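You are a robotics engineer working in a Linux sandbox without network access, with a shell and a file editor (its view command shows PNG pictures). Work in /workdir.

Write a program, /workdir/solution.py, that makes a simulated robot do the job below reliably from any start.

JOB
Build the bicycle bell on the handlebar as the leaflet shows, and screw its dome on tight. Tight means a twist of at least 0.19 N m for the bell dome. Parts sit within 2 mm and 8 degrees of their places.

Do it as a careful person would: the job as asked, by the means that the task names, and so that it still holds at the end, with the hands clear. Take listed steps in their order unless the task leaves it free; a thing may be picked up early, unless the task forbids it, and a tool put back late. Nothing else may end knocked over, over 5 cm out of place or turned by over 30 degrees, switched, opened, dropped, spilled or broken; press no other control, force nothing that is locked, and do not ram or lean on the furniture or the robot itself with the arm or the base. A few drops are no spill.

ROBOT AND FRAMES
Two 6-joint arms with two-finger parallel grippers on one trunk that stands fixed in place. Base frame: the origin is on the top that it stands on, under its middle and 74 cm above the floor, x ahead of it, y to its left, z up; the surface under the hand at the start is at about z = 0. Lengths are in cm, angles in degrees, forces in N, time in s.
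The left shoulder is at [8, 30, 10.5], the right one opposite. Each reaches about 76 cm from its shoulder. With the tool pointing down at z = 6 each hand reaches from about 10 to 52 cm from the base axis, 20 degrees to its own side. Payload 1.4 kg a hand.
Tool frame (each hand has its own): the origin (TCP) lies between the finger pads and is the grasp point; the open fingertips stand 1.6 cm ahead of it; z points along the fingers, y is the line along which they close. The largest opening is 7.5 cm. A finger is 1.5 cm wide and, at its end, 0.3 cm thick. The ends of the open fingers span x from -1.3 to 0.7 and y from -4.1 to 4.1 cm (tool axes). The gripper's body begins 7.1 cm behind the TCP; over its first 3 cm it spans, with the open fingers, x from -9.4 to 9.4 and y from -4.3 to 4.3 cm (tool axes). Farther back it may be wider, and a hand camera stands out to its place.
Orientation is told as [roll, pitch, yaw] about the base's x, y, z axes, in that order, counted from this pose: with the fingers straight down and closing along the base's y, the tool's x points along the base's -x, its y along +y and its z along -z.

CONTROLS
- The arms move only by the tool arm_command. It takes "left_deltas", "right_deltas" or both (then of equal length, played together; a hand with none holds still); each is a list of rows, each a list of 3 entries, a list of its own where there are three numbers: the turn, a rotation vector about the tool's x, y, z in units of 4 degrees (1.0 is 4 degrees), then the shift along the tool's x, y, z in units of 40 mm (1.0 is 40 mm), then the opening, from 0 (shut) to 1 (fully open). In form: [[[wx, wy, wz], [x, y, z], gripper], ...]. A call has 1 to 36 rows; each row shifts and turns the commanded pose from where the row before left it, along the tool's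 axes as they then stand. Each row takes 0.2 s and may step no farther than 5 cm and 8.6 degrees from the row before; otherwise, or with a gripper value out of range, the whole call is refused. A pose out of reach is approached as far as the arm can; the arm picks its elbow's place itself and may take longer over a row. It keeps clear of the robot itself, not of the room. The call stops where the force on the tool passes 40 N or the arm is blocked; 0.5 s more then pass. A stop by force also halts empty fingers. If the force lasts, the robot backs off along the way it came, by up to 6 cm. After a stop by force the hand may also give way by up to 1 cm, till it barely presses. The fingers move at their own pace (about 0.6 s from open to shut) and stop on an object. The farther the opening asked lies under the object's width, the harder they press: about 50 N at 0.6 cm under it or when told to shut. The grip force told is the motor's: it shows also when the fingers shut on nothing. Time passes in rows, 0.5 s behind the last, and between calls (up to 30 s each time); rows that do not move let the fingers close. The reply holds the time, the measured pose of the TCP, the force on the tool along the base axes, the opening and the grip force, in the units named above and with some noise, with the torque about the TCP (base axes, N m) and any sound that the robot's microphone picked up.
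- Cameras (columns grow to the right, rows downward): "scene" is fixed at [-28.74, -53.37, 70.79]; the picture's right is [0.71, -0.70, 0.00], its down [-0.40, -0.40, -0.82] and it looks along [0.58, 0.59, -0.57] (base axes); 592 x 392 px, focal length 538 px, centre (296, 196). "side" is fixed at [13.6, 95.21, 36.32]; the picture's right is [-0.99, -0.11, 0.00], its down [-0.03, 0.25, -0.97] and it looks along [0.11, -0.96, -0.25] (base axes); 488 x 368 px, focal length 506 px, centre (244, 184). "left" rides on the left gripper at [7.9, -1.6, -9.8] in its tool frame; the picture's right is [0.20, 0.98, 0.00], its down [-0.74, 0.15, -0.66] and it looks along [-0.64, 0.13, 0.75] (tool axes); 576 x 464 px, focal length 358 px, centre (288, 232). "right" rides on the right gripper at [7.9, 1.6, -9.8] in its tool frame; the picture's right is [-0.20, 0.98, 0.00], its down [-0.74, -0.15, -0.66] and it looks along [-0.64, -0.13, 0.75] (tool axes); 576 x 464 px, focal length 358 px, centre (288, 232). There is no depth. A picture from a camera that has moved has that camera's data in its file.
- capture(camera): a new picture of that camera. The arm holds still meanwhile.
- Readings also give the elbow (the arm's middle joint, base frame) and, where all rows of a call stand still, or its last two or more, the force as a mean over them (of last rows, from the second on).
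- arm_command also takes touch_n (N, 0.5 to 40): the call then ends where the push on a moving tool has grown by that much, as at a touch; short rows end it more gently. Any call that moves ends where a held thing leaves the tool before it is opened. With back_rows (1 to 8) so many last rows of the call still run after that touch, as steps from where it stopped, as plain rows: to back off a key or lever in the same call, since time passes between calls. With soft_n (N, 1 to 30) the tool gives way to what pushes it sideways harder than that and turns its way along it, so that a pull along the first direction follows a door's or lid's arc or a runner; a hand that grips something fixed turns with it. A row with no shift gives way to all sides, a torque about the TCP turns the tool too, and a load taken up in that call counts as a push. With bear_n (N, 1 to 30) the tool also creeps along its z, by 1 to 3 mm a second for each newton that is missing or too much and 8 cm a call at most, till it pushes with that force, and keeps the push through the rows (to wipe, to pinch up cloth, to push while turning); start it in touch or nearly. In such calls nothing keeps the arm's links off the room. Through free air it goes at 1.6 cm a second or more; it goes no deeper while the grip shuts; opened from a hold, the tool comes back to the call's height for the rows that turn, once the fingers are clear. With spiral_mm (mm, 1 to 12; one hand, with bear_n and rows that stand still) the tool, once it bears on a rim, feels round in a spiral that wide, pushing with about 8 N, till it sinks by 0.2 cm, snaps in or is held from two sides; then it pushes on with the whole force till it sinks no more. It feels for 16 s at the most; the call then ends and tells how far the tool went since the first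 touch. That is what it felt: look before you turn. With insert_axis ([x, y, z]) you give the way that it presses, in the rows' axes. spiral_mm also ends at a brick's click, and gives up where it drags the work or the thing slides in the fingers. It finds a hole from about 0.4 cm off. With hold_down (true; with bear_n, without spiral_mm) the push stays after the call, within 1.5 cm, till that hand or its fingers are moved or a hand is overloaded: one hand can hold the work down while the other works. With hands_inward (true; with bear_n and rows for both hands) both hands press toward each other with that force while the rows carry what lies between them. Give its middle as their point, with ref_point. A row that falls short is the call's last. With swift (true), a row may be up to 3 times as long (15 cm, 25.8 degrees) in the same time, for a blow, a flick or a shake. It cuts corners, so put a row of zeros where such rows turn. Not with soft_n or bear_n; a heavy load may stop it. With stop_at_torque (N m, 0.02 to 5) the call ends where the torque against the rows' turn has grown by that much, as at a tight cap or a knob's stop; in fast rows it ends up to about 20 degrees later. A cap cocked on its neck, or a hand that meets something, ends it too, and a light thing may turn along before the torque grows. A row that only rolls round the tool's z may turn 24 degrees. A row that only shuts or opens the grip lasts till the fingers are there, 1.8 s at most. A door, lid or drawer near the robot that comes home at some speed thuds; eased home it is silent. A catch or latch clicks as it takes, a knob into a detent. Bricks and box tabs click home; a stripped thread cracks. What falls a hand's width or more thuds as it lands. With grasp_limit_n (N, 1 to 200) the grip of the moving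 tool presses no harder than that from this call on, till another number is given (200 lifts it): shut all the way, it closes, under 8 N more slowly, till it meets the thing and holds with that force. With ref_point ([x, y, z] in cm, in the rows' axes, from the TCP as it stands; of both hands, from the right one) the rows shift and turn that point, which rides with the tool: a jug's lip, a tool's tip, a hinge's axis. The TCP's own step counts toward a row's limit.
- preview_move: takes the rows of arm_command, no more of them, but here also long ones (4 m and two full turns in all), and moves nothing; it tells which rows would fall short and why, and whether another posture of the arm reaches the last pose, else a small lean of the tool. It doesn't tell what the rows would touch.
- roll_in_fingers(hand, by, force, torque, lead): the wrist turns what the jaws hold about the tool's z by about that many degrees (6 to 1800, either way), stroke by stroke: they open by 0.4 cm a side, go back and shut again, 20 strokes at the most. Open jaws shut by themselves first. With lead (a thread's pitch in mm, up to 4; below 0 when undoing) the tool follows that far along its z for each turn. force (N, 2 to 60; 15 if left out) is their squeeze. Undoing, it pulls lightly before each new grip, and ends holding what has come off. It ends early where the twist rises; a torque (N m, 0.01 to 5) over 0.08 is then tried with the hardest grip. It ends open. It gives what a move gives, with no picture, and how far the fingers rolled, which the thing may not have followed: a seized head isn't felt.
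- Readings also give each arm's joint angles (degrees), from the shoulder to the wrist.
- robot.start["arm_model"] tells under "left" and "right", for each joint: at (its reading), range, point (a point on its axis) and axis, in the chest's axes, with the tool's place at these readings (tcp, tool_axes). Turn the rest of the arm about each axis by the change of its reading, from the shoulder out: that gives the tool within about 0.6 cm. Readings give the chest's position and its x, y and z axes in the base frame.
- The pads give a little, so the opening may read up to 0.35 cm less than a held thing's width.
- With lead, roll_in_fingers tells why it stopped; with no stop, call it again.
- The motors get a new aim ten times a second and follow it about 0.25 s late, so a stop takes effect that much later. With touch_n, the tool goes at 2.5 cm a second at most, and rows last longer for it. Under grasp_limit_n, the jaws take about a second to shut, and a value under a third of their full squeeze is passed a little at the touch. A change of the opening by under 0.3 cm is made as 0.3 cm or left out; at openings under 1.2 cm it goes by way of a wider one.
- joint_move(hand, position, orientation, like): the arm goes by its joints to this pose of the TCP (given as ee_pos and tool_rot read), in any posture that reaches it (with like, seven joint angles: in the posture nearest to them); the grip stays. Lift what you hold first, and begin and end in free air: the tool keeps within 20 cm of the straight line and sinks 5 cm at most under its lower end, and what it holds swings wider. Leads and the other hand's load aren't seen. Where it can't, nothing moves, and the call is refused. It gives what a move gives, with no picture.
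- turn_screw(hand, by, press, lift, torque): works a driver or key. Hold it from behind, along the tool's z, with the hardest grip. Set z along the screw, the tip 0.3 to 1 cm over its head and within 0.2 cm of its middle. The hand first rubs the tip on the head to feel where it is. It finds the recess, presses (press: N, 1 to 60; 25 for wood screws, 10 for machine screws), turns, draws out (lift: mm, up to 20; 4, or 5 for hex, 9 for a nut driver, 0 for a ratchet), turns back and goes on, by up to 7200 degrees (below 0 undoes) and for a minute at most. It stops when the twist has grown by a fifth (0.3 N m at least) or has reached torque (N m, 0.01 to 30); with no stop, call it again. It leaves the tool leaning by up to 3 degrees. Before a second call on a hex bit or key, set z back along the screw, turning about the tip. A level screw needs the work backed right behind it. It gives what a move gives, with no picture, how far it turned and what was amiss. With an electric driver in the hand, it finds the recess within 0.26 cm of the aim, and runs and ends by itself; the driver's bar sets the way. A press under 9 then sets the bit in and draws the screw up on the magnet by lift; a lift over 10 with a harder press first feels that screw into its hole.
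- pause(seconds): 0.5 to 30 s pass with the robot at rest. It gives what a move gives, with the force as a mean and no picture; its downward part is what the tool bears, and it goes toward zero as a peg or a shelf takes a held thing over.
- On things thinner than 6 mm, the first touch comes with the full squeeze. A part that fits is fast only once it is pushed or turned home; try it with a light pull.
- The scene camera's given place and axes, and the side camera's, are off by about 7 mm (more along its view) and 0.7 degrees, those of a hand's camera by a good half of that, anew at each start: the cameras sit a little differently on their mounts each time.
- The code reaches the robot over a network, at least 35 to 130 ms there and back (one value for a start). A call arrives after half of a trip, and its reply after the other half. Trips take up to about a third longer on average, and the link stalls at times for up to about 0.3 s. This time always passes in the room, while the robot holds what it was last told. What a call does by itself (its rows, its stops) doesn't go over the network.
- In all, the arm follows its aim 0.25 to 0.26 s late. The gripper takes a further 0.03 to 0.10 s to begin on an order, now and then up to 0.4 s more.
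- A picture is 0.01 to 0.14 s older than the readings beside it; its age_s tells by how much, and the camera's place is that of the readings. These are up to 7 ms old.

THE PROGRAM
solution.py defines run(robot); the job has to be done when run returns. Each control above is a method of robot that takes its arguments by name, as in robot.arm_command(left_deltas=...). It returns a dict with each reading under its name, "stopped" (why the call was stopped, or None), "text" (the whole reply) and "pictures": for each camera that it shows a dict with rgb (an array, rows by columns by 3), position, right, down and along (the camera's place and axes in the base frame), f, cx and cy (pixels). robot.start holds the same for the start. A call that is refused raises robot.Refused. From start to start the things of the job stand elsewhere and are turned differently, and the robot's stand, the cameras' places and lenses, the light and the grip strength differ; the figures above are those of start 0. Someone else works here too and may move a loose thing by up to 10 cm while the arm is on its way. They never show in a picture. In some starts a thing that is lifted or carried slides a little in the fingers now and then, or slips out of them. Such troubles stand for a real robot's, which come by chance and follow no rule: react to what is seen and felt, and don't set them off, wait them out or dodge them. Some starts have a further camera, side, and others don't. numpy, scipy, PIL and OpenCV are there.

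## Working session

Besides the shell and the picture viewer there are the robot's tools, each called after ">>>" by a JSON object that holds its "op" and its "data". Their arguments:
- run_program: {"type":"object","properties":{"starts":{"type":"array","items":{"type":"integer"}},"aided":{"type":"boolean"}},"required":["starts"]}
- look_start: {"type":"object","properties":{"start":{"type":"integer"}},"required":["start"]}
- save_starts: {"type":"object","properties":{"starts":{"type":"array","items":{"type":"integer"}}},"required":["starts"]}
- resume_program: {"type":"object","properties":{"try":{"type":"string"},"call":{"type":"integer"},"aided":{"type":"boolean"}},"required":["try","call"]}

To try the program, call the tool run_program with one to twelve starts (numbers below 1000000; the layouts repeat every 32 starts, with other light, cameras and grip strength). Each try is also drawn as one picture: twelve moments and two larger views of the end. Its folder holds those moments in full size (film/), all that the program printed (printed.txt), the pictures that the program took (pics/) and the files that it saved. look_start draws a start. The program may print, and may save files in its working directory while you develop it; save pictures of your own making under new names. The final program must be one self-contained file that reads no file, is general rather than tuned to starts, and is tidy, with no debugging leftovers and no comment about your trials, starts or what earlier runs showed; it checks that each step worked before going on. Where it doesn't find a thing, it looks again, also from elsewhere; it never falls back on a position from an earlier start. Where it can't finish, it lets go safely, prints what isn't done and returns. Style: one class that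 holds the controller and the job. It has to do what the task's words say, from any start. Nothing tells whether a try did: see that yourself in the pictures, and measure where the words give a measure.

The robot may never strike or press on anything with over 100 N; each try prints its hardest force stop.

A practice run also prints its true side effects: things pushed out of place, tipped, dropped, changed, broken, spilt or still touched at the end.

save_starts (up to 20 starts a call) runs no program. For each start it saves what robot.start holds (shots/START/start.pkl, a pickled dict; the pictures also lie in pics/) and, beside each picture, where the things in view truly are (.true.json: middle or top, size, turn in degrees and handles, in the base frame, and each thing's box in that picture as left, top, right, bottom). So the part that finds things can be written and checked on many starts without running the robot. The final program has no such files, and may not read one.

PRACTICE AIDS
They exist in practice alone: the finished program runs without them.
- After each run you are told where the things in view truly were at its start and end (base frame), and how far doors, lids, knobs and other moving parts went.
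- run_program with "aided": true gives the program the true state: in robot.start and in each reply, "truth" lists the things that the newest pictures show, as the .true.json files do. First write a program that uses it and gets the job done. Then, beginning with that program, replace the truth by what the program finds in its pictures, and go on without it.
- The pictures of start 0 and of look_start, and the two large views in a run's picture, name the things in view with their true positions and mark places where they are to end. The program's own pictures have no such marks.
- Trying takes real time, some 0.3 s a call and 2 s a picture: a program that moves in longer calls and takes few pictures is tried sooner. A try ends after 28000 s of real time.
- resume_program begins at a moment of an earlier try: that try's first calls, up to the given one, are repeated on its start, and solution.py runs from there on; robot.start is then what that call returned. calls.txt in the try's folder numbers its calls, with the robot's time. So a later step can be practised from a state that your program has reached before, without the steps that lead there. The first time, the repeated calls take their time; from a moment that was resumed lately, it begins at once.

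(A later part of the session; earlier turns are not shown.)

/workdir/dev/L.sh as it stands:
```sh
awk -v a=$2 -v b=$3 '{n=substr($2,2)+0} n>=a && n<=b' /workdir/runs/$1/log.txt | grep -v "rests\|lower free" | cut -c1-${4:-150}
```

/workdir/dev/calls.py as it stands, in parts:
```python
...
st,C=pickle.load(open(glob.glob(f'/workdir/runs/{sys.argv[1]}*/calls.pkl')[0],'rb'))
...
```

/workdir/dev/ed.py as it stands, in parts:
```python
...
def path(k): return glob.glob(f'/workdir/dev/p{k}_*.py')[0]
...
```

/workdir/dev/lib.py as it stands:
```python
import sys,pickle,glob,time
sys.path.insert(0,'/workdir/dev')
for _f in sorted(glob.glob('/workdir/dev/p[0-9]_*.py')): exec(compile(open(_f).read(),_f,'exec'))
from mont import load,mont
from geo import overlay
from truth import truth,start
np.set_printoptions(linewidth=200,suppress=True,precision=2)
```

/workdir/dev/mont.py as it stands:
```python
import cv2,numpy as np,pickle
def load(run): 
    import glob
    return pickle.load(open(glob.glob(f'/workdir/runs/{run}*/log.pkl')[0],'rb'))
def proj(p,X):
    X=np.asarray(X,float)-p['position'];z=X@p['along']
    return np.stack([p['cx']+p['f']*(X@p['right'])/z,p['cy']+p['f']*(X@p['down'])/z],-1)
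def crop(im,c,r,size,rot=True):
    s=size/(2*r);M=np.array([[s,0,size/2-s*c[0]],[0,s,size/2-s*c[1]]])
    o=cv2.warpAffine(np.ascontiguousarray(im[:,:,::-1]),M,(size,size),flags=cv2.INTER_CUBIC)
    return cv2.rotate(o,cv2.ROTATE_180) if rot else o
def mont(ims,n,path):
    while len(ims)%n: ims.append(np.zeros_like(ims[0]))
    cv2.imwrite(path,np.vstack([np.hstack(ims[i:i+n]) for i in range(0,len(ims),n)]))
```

View /workdir/runs/034_start77/show2.png

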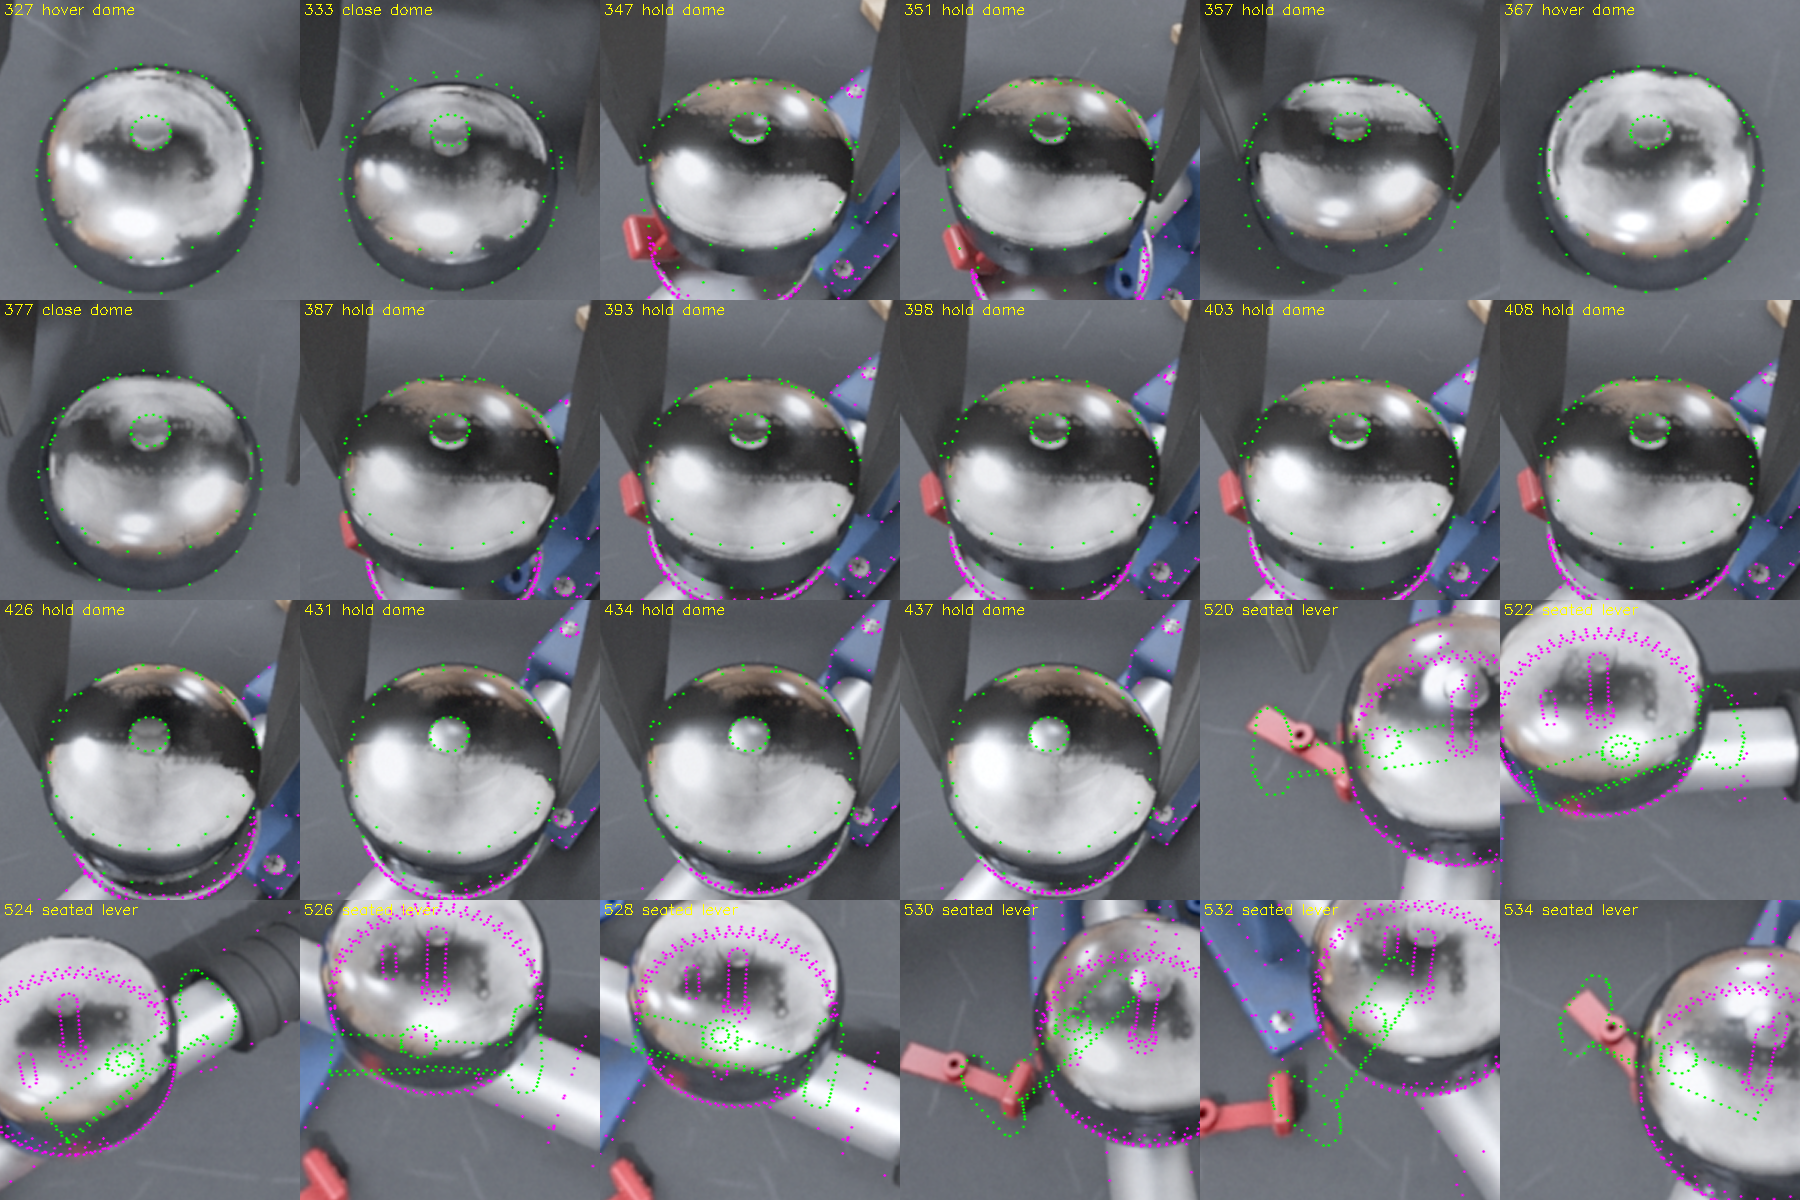

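```bash
cd /workdir/dev; sh L.sh 034_start77 408 445 170 | head -40; python calls.py 034_start77 408 426 | cut -c1-230; cat calls.py; cat crops.py
```

```text
 512.1 #408 anchor bell 0.37 0.4 [-0.03 -0.04 -0.2  -0.06  0.04 -0.05]
 512.1 #408 hold dome [0.53 0.54] [-0.    0.02  0.   -0.    0.    0.  ] TRUE dz -0.31 free -0.04 tilt 3
 512.1 #408 line up 1.7 [-0.15  0.4  -0.16 -0.21 -0.11 -0.11]
 513.3 #409 lower bears [ 0.35  0.66 -0.06 -0.21  0.06 -0.97] 0.18 5.5
 518.5 #412 start [0.36 0.43 0.34] [1.3, -0.2, 5.4] [-0.01, -0.07, 0.16]
 532.1 #426 anchor bell 0.33 0.38 [-0.16 -0.35  0.35  0.35  0.07  0.02]
 532.1 #426 hold dome [0.35 0.68] [ -0.52 -11.29  -3.54  -0.16   0.03   0.02] TRUE dz -0.07 free -0.03 tilt 14
 532.1 #426 line up 1.7 [-9.4  -6.65 -3.32  0.24  0.1   0.02]
 535.9 #431 anchor bell 0.39 0.32 [-0.62 -0.52 -0.06 -0.07 -0.14  0.12]
 535.9 #431 hold dome [0.62 0.61] [ 0.02  0.04  0.    0.01 -0.01  0.  ] TRUE dz -0.12 free -0.01 tilt 3
 535.9 #431 line up 1.7 [ 0.03 -0.62 -0.01 -0.05 -0.14  0.08]
 537.9 #434 anchor bell 0.43 0.24 [-1.08  0.17  0.25  0.06  0.03  0.1 ]
 537.9 #434 hold dome [0.58 0.59] [ 0.02  0.14  0.01  0.01 -0.    0.  ] TRUE dz -0.07 free -0.02 tilt 3
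 537.9 #434 line up 1.7 [-0.79 -0.42  0.3  -0.02  0.08  0.22]
 539.8 #437 anchor bell 0.42 0.24 [-0.28 -0.14  0.22  0.01  0.05  0.07]
 539.8 #437 hold dome [0.59 0.6 ] [ 0.01  0.05  0.   -0.    0.    0.  ] TRUE dz 0.05 free -0.03 tilt 2
 539.8 #437 line up 1.7 [ 0.02 -0.23 -0.04 -0.07  0.04  0.08]
 545.0 #443 lower bears [ 0.63 -0.01 -0.27 -0.03  0.18  0.  ] 0.5 4.3
408 capture left
409 arm_ l 1 [-0.01  0.1   0.23] {} 513.3 [31.17  9.13 10.85] [-2.9 -0.1 75.8] F [2.7 0.8 5.5] T [ 0.05  0.03 -0.03] 5.63 56.3 
410 arm_ l 1 [-0.   -0.02 -0.06] {} 514.1 [31.17  9.11 10.84] [-2.9 -0.1 75.8] F [3.2 1.1 4.9] T [0.03 0.03 0.01] 5.63 56.6 
411 arm_ l 2 [0 0 0] {'bear_n': 7} 515.1 [31.24  9.11 10.77] [-3.  -0.1 75.8] F [2.4 0.6 5.5] T [0.02 0.08 0.01] 5.63 56.8 
412 arm_ l 14 [ 0.42 -0.05  0.22] {'bear_n': 7, 'stop_at_torque': 0.3} 518.5 [30.54  9.13  9.32] [ -1.6  -2.8 -21.4] F [ 1.3 -0.2  5.4] T [-0.01 -0.07  0.16] 5.6 55.3 
413 arm_ l 1 [-0.02 -0.   -0.24] {} 519.3 [30.54  9.13  9.36] [ -1.7  -2.8 -21.6] F [1.2 0.  5.7] T [ 0.07 -0.09  0.08] 5.6 54.5 
414 arm_ l 1 [-0.02 -0.   -0.23] {} 520.1 [30.55  9.12  9.36] [ -1.6  -2.5 -21.7] F [ 1.8 -0.1  5.5] T [ 0.07 -0.07  0.08] 5.6 54.6 
415 arm_ l 1 [-0.02 -0.   -0.23] {} 520.9 [30.52  9.13  9.4 ] [ -1.6  -2.5 -21.7] F [1.4 0.6 2.7] T [ 0.04 -0.05  0.09] 5.6 54.8 
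416 arm_ l 1 [-0.02 -0.   -0.24] {} 521.7 [30.51  9.13  9.42] [ -1.6  -2.5 -21.8] F [1.1 0.4 0.8] T [-0.02 -0.08  0.04] 5.6 55.4 
417 arm_ l 1 [-0.02 -0.   -0.24] {} 522.5 [30.48  9.21  9.54] [ -1.4  -2.3 -22.2] F [1.  1.6 0.4] T [-0.03  0.01  0.02] 5.6 55.1 
418 arm_ l 1 [-0.02 -0.   -0.23] {} 523.3 [30.47  9.25  9.56] [ -1.2  -1.5 -22.5] F [ 1.2  1.4 -0.9] T [-0.02 -0.02  0.03] 5.6 55.0 
419 arm_ l 1 [-0.02 -0.   -0.24] {} 524.1 [30.43  9.39  9.63] [ -0.9  -1.2 -22.9] F [-0.2  2.  -1.1] T [-0.07 -0.05  0.03] 5.6 55.0 
420 arm_ l 1 [-0.01 -0.   -0.24] {} 524.9 [30.29  9.63  9.76] [ -0.3  -0.4 -22.9] F [ 1.7  2.4 -0.9] T [-0.04  0.    0.02] 5.6 54.9 
421 arm_ l 3 [-0.   -0.01 -1.04] {} 526.1 [29.37  9.84 10.72] [ -0.4   2.1 -23.2] F [-1.4  0.4 -1.1] T [ 0.   -0.02 -0.06] 5.6 54.8 
422 arm_ l 15 [-1.05 -1.03 -0.04] {} 529.7 [30.63  9.08 10.83] [-1.2  0.5 75.4] F [ 1.  -0.6 -0.1] T [-0.01 -0.01 -0.03] 5.6 55.3 
423 arm_ l 1 [-0.2  -0.31  0.07] {} 530.5 [30.89  9.25 10.72] [-1.7 -0.3 75.9] F [-0.7  0.8 -1.2] T [-0.04  0.    0.02] 5.6 54.9 
424 arm_ l 1 [ 0.04 -0.11 -0.04] {} 531.3 [31.01  9.11 10.76] [-2.3 -0.4 75.7] F [ 0.1  0.1 -1. ] T [-0.03  0.02 -0.02] 5.6 55.1 
425 arm_ l 1 [-0.07  0.05 -0.  ] {} 532.1 [31.06  9.19 10.79] [-2.3 -0.4 75.9] F [ 2.5 -1.2  0. ] T [ 0.03 -0.02 -0.02] 5.6 54.8 
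426 capture left
import pickle,sys,numpy as np,glob
np.set_printoptions(linewidth=220,suppress=True,precision=2)
st,C=pickle.load(open(glob.glob(f'/workdir/runs/{sys.argv[1]}*/calls.pkl')[0],'rb'))
for i in range(int(sys.argv[2]),min(int(sys.argv[3]),len(C))+1):
    n,kw,o=C[i-1]
    if n=='capture': print(i,n,kw['camera']);continue
    h=kw.get('hand') or ('left' if 'left_deltas' in kw else 'right');r=kw.get(h+'_deltas',[[[0]*3,[0]*3,0]])
    print(i,n[:4],h[0],len(r),np.sum([x[1] for x in r],0)*4,{k:v for k,v in kw.items() if 'deltas' not in k and k!='insert_axis'},o['time_s'],np.array(o[h+'_ee_pos']),np.array(o[h+'_tool_rot']),'F',np.array(o[h+'_force']),'T',np.array(o[h+'_wrist_torque']),o[h+'_gripper_width'],o[h+'_finger_force'],o['stopped'] or '')
# python crops.py RUN:call[,call..] ... : enlarged crops round the fingertips
import sys,pickle,numpy as np,cv2
from mont import mont
ims=[]
for a in sys.argv[1:]:
    run,ns=a.split(':');st,C=pickle.load(open(f'/workdir/runs/{run}/calls.pkl','rb'))
    off=int(open(f'/workdir/runs/{run}/calls.txt').read().strip().split('\n')[-1].split()[0])-len(C)
    for n in map(int,ns.split(',')):
        _,kw,o=C[n-1-off];h=kw['camera'];rgb=o['pictures'][h]['rgb'];cx=288;cy=200
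        im=((rgb/255.)**.7*255).astype(np.uint8)[cy-110:cy+90,cx-100:cx+100][::-1,::-1,::-1]
        im=cv2.resize(im,(450,450),interpolation=cv2.INTER_CUBIC);cv2.putText(im,f'{run[-2:]} #{n}',(3,14),0,.5,(0,255,255));ims.append(im)
ims+=[0*ims[0]]*(-len(ims)%4)
cv2.imwrite('/tmp/a.png',np.vstack([np.hstack(ims[i:i+4]) for i in range(0,len(ims),4)]))
```

```bash
cd /workdir/dev; cat > full.py <<'E'
# python full.py RUN:call,call ... : whole hand pictures, upright, 3 per row
import sys,pickle,numpy as np,cv2
ims=[]
for a in sys.argv[1:]:
    run,ns=a.split(':');st,C=pickle.load(open(f'/workdir/runs/{run}/calls.pkl','rb'))
    off=int(open(f'/workdir/runs/{run}/calls.txt').read().strip().split('\n')[-1].split()[0])-len(C)
    for n in map(int,ns.split(',')):
        _,kw,o=C[n-1-off];h=kw['camera'];rgb=o['pictures'][h]['rgb']
        im=np.ascontiguousarray(((rgb/255.)**.7*255).astype(np.uint8)[::-1,::-1,::-1]);im=cv2.resize(im,(576,464))
        cv2.putText(im,f'{run[-3:]} #{n} {h}',(3,14),0,.5,(0,255,255));ims.append(im)
ims+=[0*ims[0]]*(-len(ims)%3)
cv2.imwrite('/tmp/a.png',np.vstack([np.hstack(ims[i:i+3]) for i in range(0,len(ims),3)]))
E
python full.py 034_start77:347,351,387,393,408,426; python calls.py 034_start77 341 357 | cut -c1-200; sh L.sh 034_start77 270 296 170
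```

```text
341 arm_ l 5 [-0.03 -0.09 -3.5 ] {} 429.1 [14.84  5.83  5.74] [ -1.6  -0.5 -17. ] F [-0.8 -0.1 -0.6] T [-0.05 -0.03  0.01] 5.67 48.1 
342 arm_ l 25 [-15.83  -5.77  -8.03] {} 434.9 [31.28  8.93 14.26] [-1.9  1.6 76.3] F [ 0.  -0.6 -0.7] T [ 0.05 -0.02 -0.02] 5.67 47.5 
343 arm_ l 3 [-0.17 -0.02  1.42] {} 436.1 [31.72  8.93 13.15] [-2.4  2.  77. ] F [ 0.7 -0.4  1.1] T [ 0.    0.   -0.03] 5.67 47.6 
344 arm_ l 1 [-0.04  0.37  0.3 ] {} 436.9 [31.67  8.91 13.03] [-2.6  1.6 76.8] F [0.8 0.6 2.2] T [-0.01  0.02 -0.01] 5.67 46.9 
345 arm_ l 1 [-0.06  0.32  0.18] {} 437.7 [31.6   8.97 12.94] [-2.3  1.6 76.8] F [-0.5  1.5  1.2] T [-0.02 -0.05 -0.04] 5.67 47.9 
346 arm_ l 1 [-0.02  0.24  0.09] {} 438.5 [31.62  8.95 12.95] [-2.4  1.9 76.7] F [ 1.2 -0.6  2.6] T [0.01 0.05 0.  ] 5.67 47.6 
347 capture left
348 arm_ l 2 [-0.4   0.59  0.28] {} 439.9 [30.27  9.79 11.97] [ 2.2 -3.  75.6] F [ 0.6 -0.3  0.5] T [-0.02  0.    0.  ] 5.67 47.6 
349 arm_ l 2 [ 0.06 -0.91 -0.71] {} 440.9 [30.86  9.56 12.53] [ 0.7 -3.1 75.5] F [-0.7  0.4 -0.6] T [-0.02  0.    0.02] 5.67 47.7 
350 arm_ l 1 [ 0.01 -0.3  -0.12] {} 441.7 [31.11  9.51 12.56] [ 0.1 -3.1 75.7] F [-0.2  0.4  0. ] T [ 0.02  0.01 -0.01] 5.67 47.3 
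351 capture left
352 arm_ l 4 [ 0.01 -0.12  1.65] {} 443.5 [31.36  9.33 11.52] [-1.5 -3.1 75.7] F [ 0.2 -0.2  5.4] T [ 0.    0.06 -0.01] 5.67 47.8 
353 arm_ l 2 [-0.16  0.18  0.77] {} 444.5 [31.34  9.37 11.47] [-2.8 -2.7 75.2] F [0.5 0.3 7.2] T [0.   0.07 0.03] 5.67 47.3 
354 arm_ l 6 [ 0.04 -0.09 -3.48] {} 446.3 [31.11  9.4  13.82] [-1.6 -3.2 75.2] F [0.8 0.2 0. ] T [ 0.   -0.01  0.05] 5.67 47.3 
355 arm_ l 36 [12.88  0.68  7.2 ] {} 454.4 [14.84  5.29  5.53] [   2.1   -5.9 -106.2] F [-0.1 -0.5  0. ] T [0.03 0.   0.  ] 5.67 47.6 
356 arm_ l 1 [-0.14 -0.21 -0.04] {} 455.1 [14.58  5.27  5.35] [   1.4   -6.3 -106.7] F [-0.4  0.2  0.4] T [ 0.02 -0.01  0.02] 5.67 47.8 
357 capture left
 358.6 #284 lower bears [ 0.11  0.17 -0.    0.03 -0.02  0.02] 0.49 4.3
 359.5 #286 anchor bell 0.49 0.7 [-0.19 -0.19 -0.09 -0.08  0.04  0.04]
 359.5 #286 hold striker [0.61 0.61] [-0.01 -0.77 -0.76 -0.   -0.   -0.  ] TRUE dz -0.01 free 0.07 tilt 2
 359.5 #286 home? [ 0.01  0.69 -0.76 -0.06  0.03  0.04]
 363.1 #289 anchor bell 0.5 0.8 [0.05 0.14 0.13 0.07 0.01 0.03]
 363.1 #289 inspect striker 0.64 0.92 [ 0.18 -1.97 -0.52 -0.01  0.01  0.04]
 363.1 #289 plan dome left stop 4 total 3.48 efforts 1.16 1.01 pick [-1.52 24.39 24.11  7.45  6.88  1.92] put [  18.3    14.04 -103.8    30.87   31.52    1.7 ] w 5.76
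 373.8 #291 hover dome [ 0.54  0.57 -0.06 -1.46  0.99  0.03  0.01 -0.03] 1.0 [-1.39 -3.79 -0.58 -0.53 -0.07 -0.25]
 373.8 #291 plan dome left stop 2 total 5.6 efforts 2.39 1.9 pick [-13.93  27.79  52.     6.73   7.21   1.6 ] put [-11.78  28.43  43.95  15.     7.     1.6 ] w 5.76
 379.1 #293 hover dome [ 0.46  0.4  -1.04 -2.01 -0.24  0.07 -0.04 -0.26] 1.0 [-0.41 -1.22 -0.21  0.22 -0.06 -0.01]
```

View /tmp/a.png

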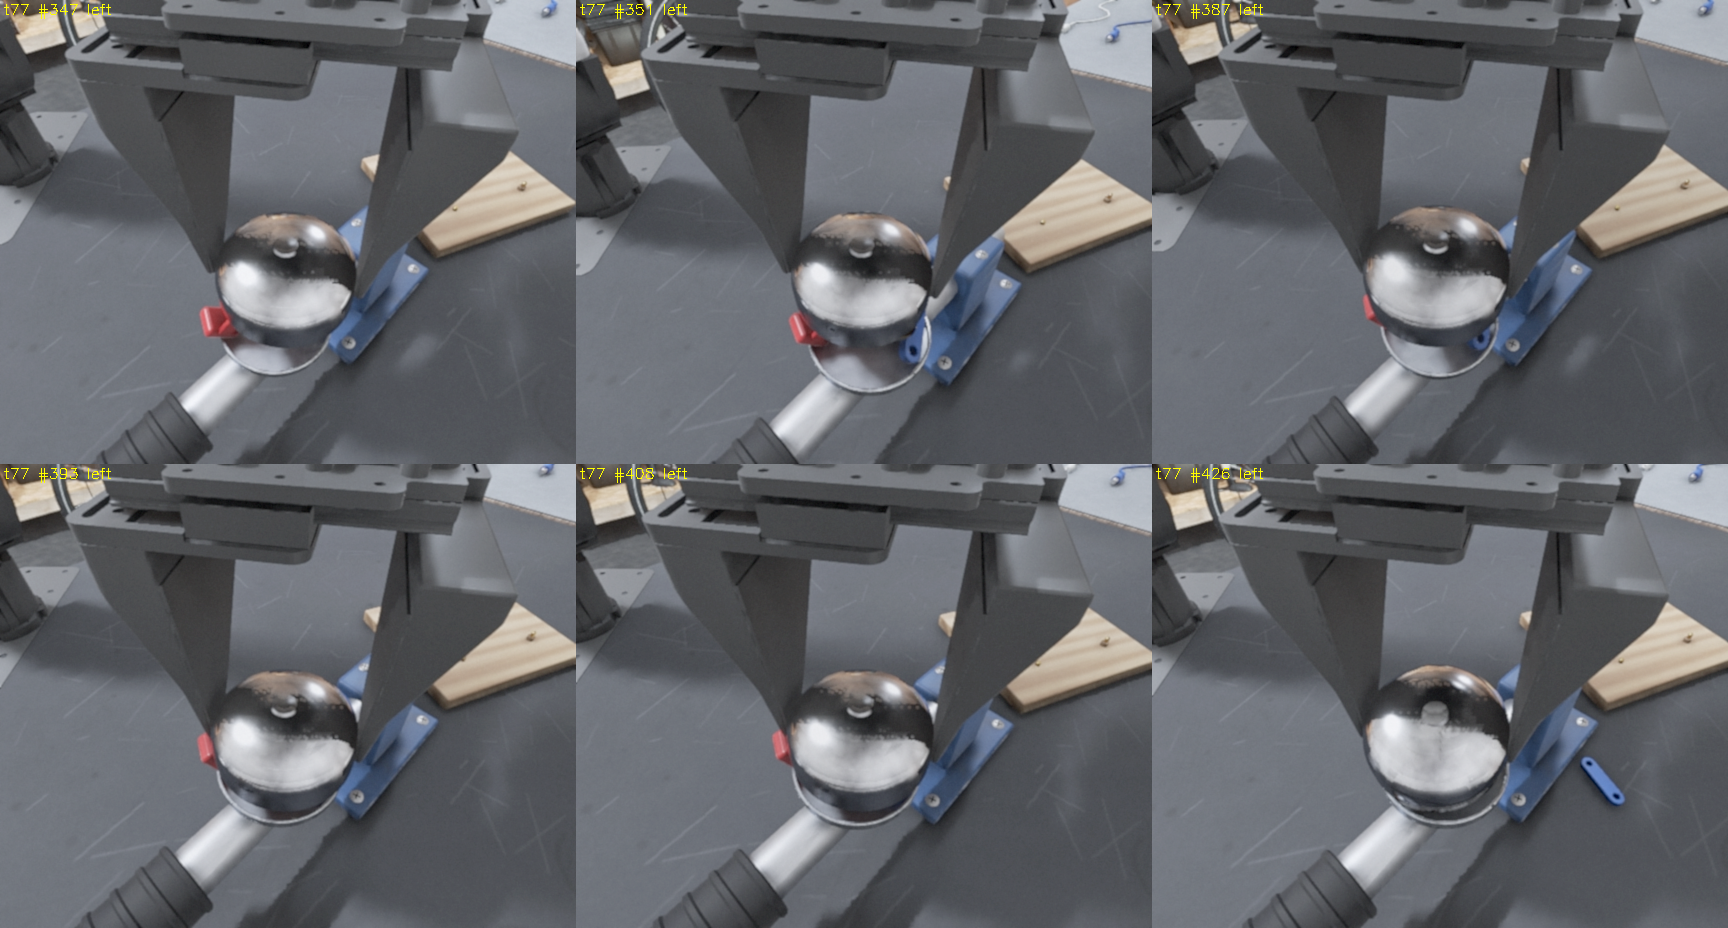

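```bash
cd /workdir/dev; python calls.py 034_start77 328 333 | cut -c1-200; grep -h " touch " ../runs/03[234]*/log.txt | awk '{print}' | sed 's/.*touch \[[^]]*\] //' | awk '{print $1}' | sort -n | tr '\n' ' '
```

```text
328 arm_ l 6 [-0.12  0.11  3.43] {} 417.7 [15.25  5.54  2.41] [ -1.7  -1.  -16.3] F [-0.4  0.1  0.6] T [ 0.02 -0.01 -0.01] 6.72 0.1 
329 arm_ l 1 [ 0.03 -0.01  0.22] {} 418.6 [15.24  5.54  2.32] [ -2.1  -0.8 -16.3] F [-1.   1.   3.5] T [-0.26 -0.2   0.01] 6.72 0.0 
330 arm_ l 1 [ 0.03 -0.    0.22] {} 419.3 [15.22  5.52  2.31] [ -2.1  -0.9 -16.3] F [-1.4  2.   5.4] T [-0.43 -0.33  0.05] 6.72 0.0 
331 arm_ l 1 [-0.   -0.01 -0.24] {} 420.1 [15.22  5.54  2.33] [ -2.1  -0.8 -16.3] F [ 0.5 -0.4  2.2] T [-0.12 -0.1  -0.01] 6.72 0.0 
332 arm_ l 4 [ 0.02 -0.05 -1.68] {} 421.5 [15.17  5.69  3.47] [ -1.7  -0.4 -16.3] F [-0.1  0.2  0. ] T [ 0.02 -0.01 -0.03] 6.72 0.0 
333 capture left
-5.52 -2.41 -1.25 -1.15 -1.04 -1.04 -1.01 -1.0 -0.7 -0.63 -0.42 -0.39 -0.37 -0.3 -0.29 -0.29 -0.28 -0.27 -0.26 -0.25 -0.24 -0.24 -0.24 -0.23 -0.23 -0.22 -0.22 -0.21 -0.2 -0.19 -0.18 -0.17 -0.17 -0.17 -0.17 -0.17 -0.16 -0.16 -0.16 -0.15 -0.15 -0.15 -0.14 -0.14 -0.14 -0.13 -0.13 -0.13 -0.12 -0.12 -0.12 -0.11 -0.11 -0.11 -0.11 -0.1 -0.08 -0.08 -0.07 -0.07 -0.07 -0.07 -0.07 -0.07 -0.07 -0.06 -0.06 -0.06 -0.06 -0.05 -0.05 -0.05 -0.05 -0.04 -0.04 -0.04 -0.04 -0.03 -0.03 -0.03 -0.02 -0.02 -0.02 -0.02 -0.01 -0.01 -0.01 -0.0 -0.0 -0.0 -0.0 0.0 0.0 0.01 0.01 0.01 0.01 0.01 0.01 0.02 0.02 0.03 0.03 0.04 0.04 0.04 0.04 0.04 0.05 0.06 0.06 0.07 0.07 0.07 0.07 0.07 0.07 0.09 0.09 0.09 0.1 0.1 0.1 0.1 0.1 0.11 0.11 0.11 0.11 0.12 0.13 0.13 0.13 0.13 0.14 0.14 0.14 0.15 0.17 0.19 0.58 
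```

```bash
cd /workdir/dev; cat h1.py | head -40; cat truth.py; python - <<'E'
import json
t=json.load(open('/workdir/shots/13/pics/000_scene.true.json')) if __import__('os').path.exists('/workdir/shots/13/pics/000_scene.true.json') else None
print(json.dumps(t)[:1500])
E
sh L.sh 034_start83 120 215 150 | grep -v "anchor\|hold\|line up" | head -60
```

```text
# free-depth scatter of holds in logged runs
from lib import *
import os
def replay(run):
    st,C=pickle.load(open(f'/workdir/runs/{run}/calls.pkl','rb'))
    return st,C
def builder(run,n):
    b=object.__new__(BellBuilder);vars(b).update(pickle.load(open(f'/workdir/runs/{run}/state{n}.pkl','rb')));return b
def states(run): return sorted(int(f.split('state')[-1][:-4]) for f in glob.glob(f'/workdir/runs/{run}/state*.pkl'))
def pic_at(b,C,n):
    _,kw,o=C[n-1];h=kw['camera'];k=n-1
    while C[k][0] in('capture','preview_move'): k-=1
    b.reading=C[k][2];b.robot=NS(capture=lambda camera:o,show=lambda *a:None,say=lambda *a:None);p=b.look(h);p.rgb=o['pictures'][h]['rgb'];return p
_b=builder
def builder(run,n):
    b=_b(run,n)
    for k,v in dict(tried=[],last_known=np.eye(4)).items(): vars(b).setdefault(k,v)
    b.say=lambda *a:print('   ',*[np.round(x,2) if isinstance(x,(float,np.floating,np.ndarray)) else x for x in a])
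    return b
import json,glob,pickle,numpy as np
def truth(s):
    seen={}
    for f in glob.glob(f'/workdir/shots/{s%32}/pics/*.true.json'):
        d=json.load(open(f))
        for t in (d if isinstance(d,list) else d['things']): seen[t['name']]=t
    return {k:seen[n] for k,n in dict(lever='thumb lever',gear='gear',bridge='bridge',striker='striker',dome='bell dome',leaflet='bell leaflet',board='bell parts board').items() if n in seen}
def start(s): return pickle.load(open(f'/workdir/shots/{s}/start.pkl','rb'))
{"time_s": 0.0, "things": [{"name": "thumb lever", "centre": [42.3, 39.3, 0.7], "size": [4.2, 4.7, 1.4], "yaw": -11.0, "tilt": 0, "foot_top_z": [0.0, 1.4], "box": [305, 320, 331, 344]}, {"name": "gear", "centre": [54.1, 25.3, 2.0], "size": [1.9, 1.9, 0.8], "yaw": -160.0, "tilt": 0, "foot_top_z": [1.6, 2.4], "box": [226, 285, 236, 294]}, {"name": "bridge", "centre": [45.0, 28.1, 2.2], "size": [3.5, 0.9, 0.5], "yaw": -160.0, "tilt": 0, "foot_top_z": [2.0, 2.5], "box": [273, 280, 288, 292]}, {"name": "striker", "centre": [46.4, 9.9, 0.7], "size": [4.3, 1.2, 1.4], "yaw": 94.0, "tilt": 0, "foot_top_z": [0.0, 1.4], "box": [241, 228, 252, 241]}, {"name": "bell dome", "centre": [7.2, 6.7, 1.3], "size": [5.8, 5.7, 2.6], "yaw": -21.0, "tilt": 0, "foot_top_z": [0.0, 2.6], "box": [381, 179, 405, 198]}, {"name": "bell parts board", "centre": [49.3, 26.7, 1.1], "size": [15.0, 12.4, 2.1], "yaw": -160.0, "tilt": 0, "foot_top_z": [0.0, 2.1], "box": [207, 258, 308, 336]}, {"name": "bell leaflet", "centre": [69.2, 7.3, 13.3], "size": [42.0, 19.3, 26.5], "yaw": -139.0, "tilt": 0, "foot_top_z": [0.0, 26.5], "box": [0, 99, 233, 351]}]}
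 195.1 #135 lower bears [ 0.31  0.36 -0.08 -0.01 -0.06 -0.66] 0.57 3.8
 195.9 #137 home? [-0.32  0.53 -0.13  0.06 -0.08 -0.7 ]
 199.0 #140 inspect gear 0.35 0.72 [-5.43 -4.22 -2.05 -0.03  0.05 -0.03]
 206.1 #142 inspect gear 0.24 1.0 [-0.57 -1.52  0.17 -0.01  0.01  0.64]
 209.0 #144 inspect gear 0.16 1.0 [-0.73 -0.85 -0.65 -0.01  0.    0.76]
 211.7 #146 inspect gear 0.14 1.0 [ 0.9  -4.49  0.26 -0.04 -0.01  0.85]
 211.7 #146 TROUBLE the gear is not on its pin
 212.8 #148 inspect gear 0.13 1.0 [ 0.78 -5.16  0.19 -0.04 -0.01  0.82]
 212.8 #148 astray gear 0.71 0.96 [ 45.72 -10.11 -64.11  -0.07   1.47   1.2 ]
 212.8 #148 plan gear left stop 1 total 1.88 efforts 1.2 0.68 pick [-19.73 -27.04  33.1   30.31  10.8   10.12] put [-6.37 15.14 45.34 31.63 10.66  9.1
 222.8 #150 hover gear [ 0.73  0.77  2.13 -5.13  2.17  0.25  0.09 -0.13] 0.8 [ 0.   -0.16  0.08 -0.25 -0.22 -0.08]
 222.8 #150 no touch
 225.7 #152 close gear [0.7  0.75] 0.81 [-0.05 -0.04 -5.03 -0.13 -0.02 -0.  ]
 225.7 #152 true TRUE dz -0.47 free -0.39 tilt 44
 230.2 #157 grip 0.93 3.7
 230.2 #157 TROUBLE the fingers missed the gear
 232.8 #160 inspect gear 0.36 0.47 [-0.1   0.83  0.55  0.   -0.    0.07]
 232.8 #161 inspect gear 0.37 0.47 [-0.08  0.78  0.42  0.   -0.    0.07]
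 232.8 #161 plan bridge left stop 1 total 1.1 efforts 0.5 0.6 pick [  0.    -0.   -44.25  43.27  28.39   1.69] put [  0.    -0.   -91.54  30.04  10.34
 239.0 #163 hover bridge [ 0.25  0.3  -4.3  -0.62 -0.43 -0.35  0.44  1.3 ] 1.0 [-0.03 -0.07 -2.46 -0.97 -0.51  0.01]
 239.0 #163 spotted bridge 0.69 1.0 [-3.02 -0.9  44.3  41.15 27.64  1.29]
 239.0 #163 plan bridge left stop 1 total 0.71 efforts 0.12 0.6 pick [ -0.    -0.   -45.69  41.2   27.59   2.99] put [  0.    -0.   -91.54  30.04  10.
 241.2 #165 hover bridge [ 0.79  0.94 -0.49 -1.45  0.36 -0.14  0.11  0.35] 1.0 [-0.63 -2.11  0.15 -0.13  0.06  0.64]
 246.3 #169 lower bears [ 0.22  0.81  0.11 -0.28  0.07 -1.01] 0.45 4.7
 247.0 #170 touch [ 0.    0.   -2.03] -1.01 drift [0. 0. 0. 0. 0. 0.]
 248.6 #172 close bridge [0.9  0.91] 1.0 [-0.06 -0.13 -0.11 -0.11  0.21  0.  ]
 248.6 #172 true TRUE dz 0.08 free 0.03 tilt 0
 255.1 #180 grip 3.38 53.2
 255.1 #180 off [ 0.    0.61 -0.    0.11 -0.    0.03]
 275.2 #203 lower bears [-0.04  0.04  0.12  0.07  0.05  0.07] 0.59 4.3
 276.0 #205 home? [0.68 0.59 0.6  0.   0.03 0.07]
 279.1 #208 inspect bridge 0.78 0.68 [ 1.3   0.92  6.32  0.    0.   -0.19]
 279.1 #209 inspect lever 0.84 0.58 [ 0.1  -1.41  1.42  0.    0.01  0.05]
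 279.1 #209 plan striker left stop 0 total 5.43 efforts 0.18 0.18 pick [  0.     0.   -89.53  50.05  38.93   2.64] put [  0.     0.   -89.53  50.05  3
 293.5 #211 hover striker [ 0.41  0.38 -0.68 -0.38  0.73  0.03 -0.12 -0.24] 1.0 [ 0.17  0.36 -1.73 -0.06  0.25  0.02]
```

View /workdir/runs/034_start83/show1.png

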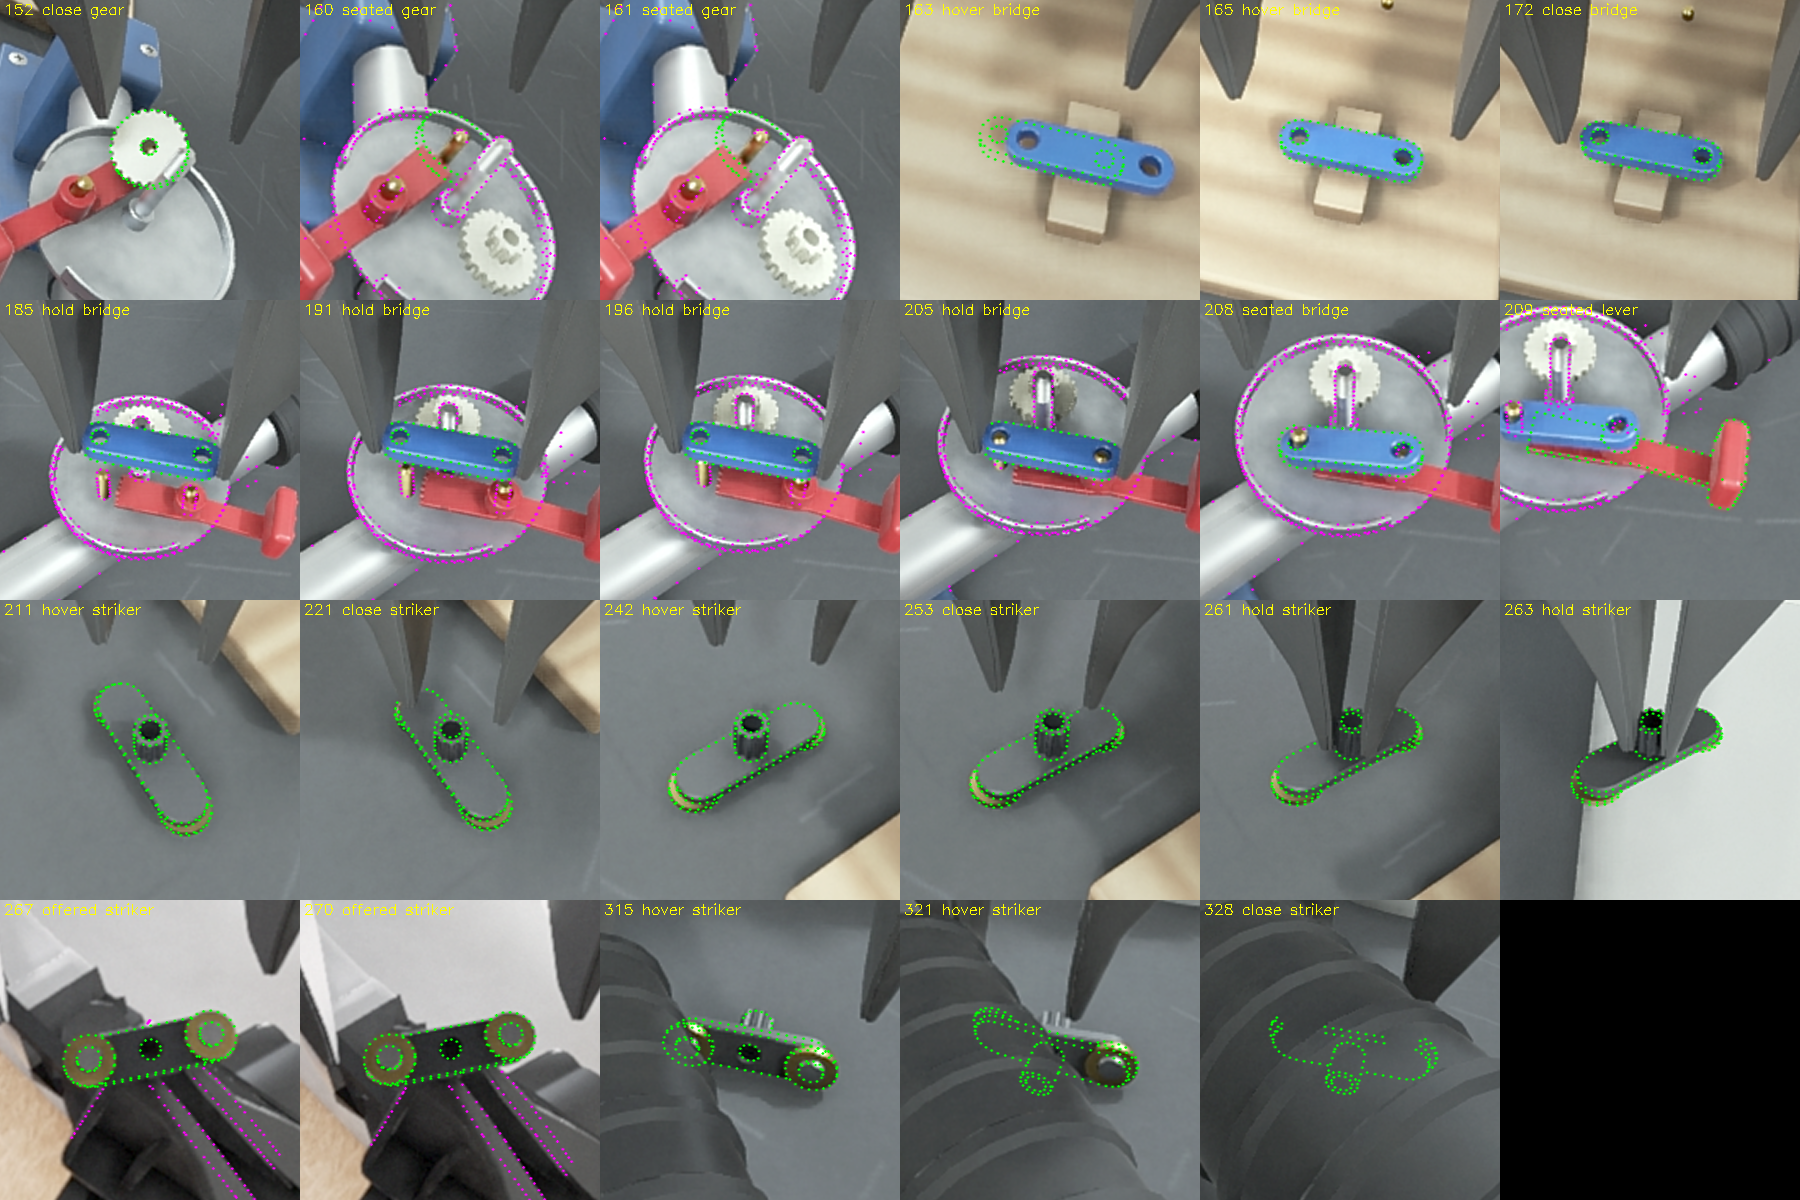

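```bash
cd /workdir/dev; cat lib.py; cat logged.py; for p in lever gear bridge striker dome; do echo $p; grep -h " inspect $p" ../runs/03[234]*/log.txt | awk '{printf "%s/%s ", $5,$6}'; echo; done
```

```text
import sys,pickle,glob,time
sys.path.insert(0,'/workdir/dev')
for _f in sorted(glob.glob('/workdir/dev/p[0-9]_*.py')): exec(compile(open(_f).read(),_f,'exec'))
from mont import load,mont
from geo import overlay
from truth import truth,start
np.set_printoptions(linewidth=200,suppress=True,precision=2)
import pickle,time,cv2,numpy as np
from types import SimpleNamespace as NS
from mont import mont
from geo import overlay
class Logged:
    """dev wrapper: keeps every capture with the reading before it"""
    def __init__(s,r,G=None): s.r=r;s.start=r.start;s.last=r.start;s.log=[];s.Refused=r.Refused;s.tag='';s.truth=None;s.n=0;s.G=G;s.ims=[];s.calls=[]
    def __getattr__(s,name):
        def call(**kw):
            out=getattr(s.r,name)(**kw);s.n+=1
            s.calls.append((name,kw,{k:v for k,v in out.items()}))
            if name=='capture':
                s.truth=out.get('truth');s.rgb=out['pictures'][kw['camera']]['rgb']
            elif name!='preview_move':
                s.last=out;notes=[l for l in out['text'].split('\n') if l.split(':')[0] not in out and l.strip()]
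                if notes or out['stopped']: s.say(f'   [{s.n} {name}]','STOP' if 'torque grew' not in str(out['stopped']) else '',out['stopped'],notes)
            return out
        return call
    def say(s,*a):
        print(*a,file=open('log.txt','a'))
        if a[1] in ('TROUBLE','STOP'): print(*a)
    def show(s,pic,things,label):
        G=s.G;placed=[(G['SHAPES'][n] if isinstance(n,str) else n,T) for n,T in things];pts=[]
        for i,(m,T) in enumerate(placed):
            pts.append((G['edges'](m,T,pic,placed[:i]+placed[i+1:],stride=3).pixels,(0,255,0) if i==0 else (255,0,255)))
        c=G['carry'](things[0][1],placed[0][0].corners).mean(0)
        im=overlay(NS(rgb=((s.rgb/255.)**.7*255).astype(np.uint8)),pts,300,centre=G['project'](pic,c),r=3.8*pic.f/np.linalg.norm(c-pic.T[:3,3]))
        cv2.putText(im,f'{s.n} {label} {things[0][0]}',(3,14),0,.5,(0,255,255));s.ims.append(im)
    def snapshot(s,b): pickle.dump({k:v for k,v in vars(b).items() if k not in('robot','seat')},open(f'state{s.n}.pkl','wb'))
    def save(s):
        pickle.dump((s.start,s.calls),open('calls.pkl','wb'))
        for k in range(0,len(s.ims),24): mont(s.ims[k:k+24],6,f'show{k//24}.png')

def resumed(robot,G,path):
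    r=Logged(robot,G);r.n=int(path.split('state')[-1][:-4]);b=object.__new__(G['BellBuilder']);vars(b).update(pickle.load(open(path,'rb')));b.robot=r
    return b
def _true(s,name,T,pic):
    """aided: (true middle - estimated middle) and the free-depth fit's change of height"""
    G=s.G
    if not s.truth: return ''
    t=[t for t in s.truth if t['name']==dict(lever='thumb lever',dome='bell dome').get(name,name)]
    if not t: return 'unseen'
    t=t[0];c=G['carry'](T,G['SHAPES'][name].corners)
    f=G['fit'](G['in_hand'](G['SHAPES'][name]),T,pic,[3,8,5,1,.3,1],(5,4,3,2,1.5,1.5,1.5),[],None,pic.tool[:3,:3])
    return f"TRUE dz {(np.mean(t['foot_top_z'])+t['centre'][2])/2-(c[:,2].min()+c[:,2].max())/2:.2f} free {f.T[2,3]-T[2,3]:.2f} tilt {t['tilt']}"
Logged.true=_true
lever
0.73/0.86 0.75/0.49 0.74/0.26 0.8/0.89 0.82/0.47 0.0/0.83 0.01/1.0 0.0/1.0 0.0/1.0 0.0/1.0 0.01/1.0 0.0/1.0 0.01/0.69 0.56/0.85 0.5/0.45 0.53/0.36 0.78/0.88 0.86/0.59 0.72/0.3 0.69/0.75 0.77/0.55 0.77/0.23 0.75/0.92 0.74/0.52 0.75/0.26 0.53/0.74 0.59/0.89 0.81/0.92 0.81/0.64 0.81/0.45 0.79/0.75 0.85/0.57 0.82/0.35 0.69/0.68 0.62/0.48 0.55/0.39 0.01/0.85 0.02/1.0 0.01/1.0 0.73/0.8 0.76/0.48 0.73/0.85 0.79/0.57 0.84/0.27 0.02/1.0 0.04/1.0 0.03/0.99 0.04/1.0 0.7/0.87 0.04/0.91 0.06/0.72 0.67/0.92 0.71/0.63 0.04/0.4 0.04/0.29 0.07/0.32 0.04/0.34 0.04/0.37 0.1/0.42 0.05/0.43 0.04/0.36 0.55/0.84 0.68/0.67 0.49/0.4 0.79/0.91 0.84/0.58 0.81/0.76 0.85/0.58 0.86/0.26 
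gear
0.69/0.54 0.71/0.56 0.68/0.52 0.67/0.66 0.75/0.56 0.66/0.56 0.65/0.55 0.67/0.55 0.7/0.54 0.67/0.54 0.17/0.91 0.24/1.0 0.35/1.0 0.34/0.94 0.71/0.54 0.28/0.92 0.68/0.54 0.22/0.74 0.75/0.54 0.74/0.52 0.59/0.55 0.35/0.72 0.24/1.0 0.16/1.0 0.14/1.0 0.13/1.0 0.36/0.47 0.37/0.47 0.64/0.55 
bridge
0.83/0.66 0.78/0.36 0.7/0.76 0.93/0.76 0.86/0.83 0.74/0.62 0.92/0.89 0.91/1.0 0.89/0.72 0.05/0.89 0.05/1.0 0.05/1.0 0.09/1.0 0.86/0.78 0.13/0.93 0.64/0.79 0.01/0.62 0.08/0.81 0.09/1.0 0.02/0.71 0.06/0.74 0.08/0.63 0.13/0.92 0.12/0.96 0.21/0.87 0.1/0.97 0.03/1.0 0.13/0.83 0.15/0.93 0.08/1.0 0.09/1.0 0.05/1.0 0.88/0.68 0.24/0.65 0.8/0.74 0.78/0.68 0.92/1.0 
striker
0.73/0.93 0.57/0.92 0.72/0.94 0.66/0.93 0.66/0.91 0.64/0.93 0.64/0.92 0.69/0.94 0.76/0.93 0.76/0.92 0.26/0.95 0.15/1.0 0.72/0.92 0.74/0.93 0.31/1.0 0.69/0.93 0.64/0.92 0.56/0.92 0.73/0.92 
dome
0.31/1.0 0.27/1.0 0.31/1.0 0.25/1.0 0.26/1.0 0.27/1.0 0.23/1.0 0.29/1.0 0.28/1.0 0.29/1.0 0.27/1.0 0.35/1.0 
```

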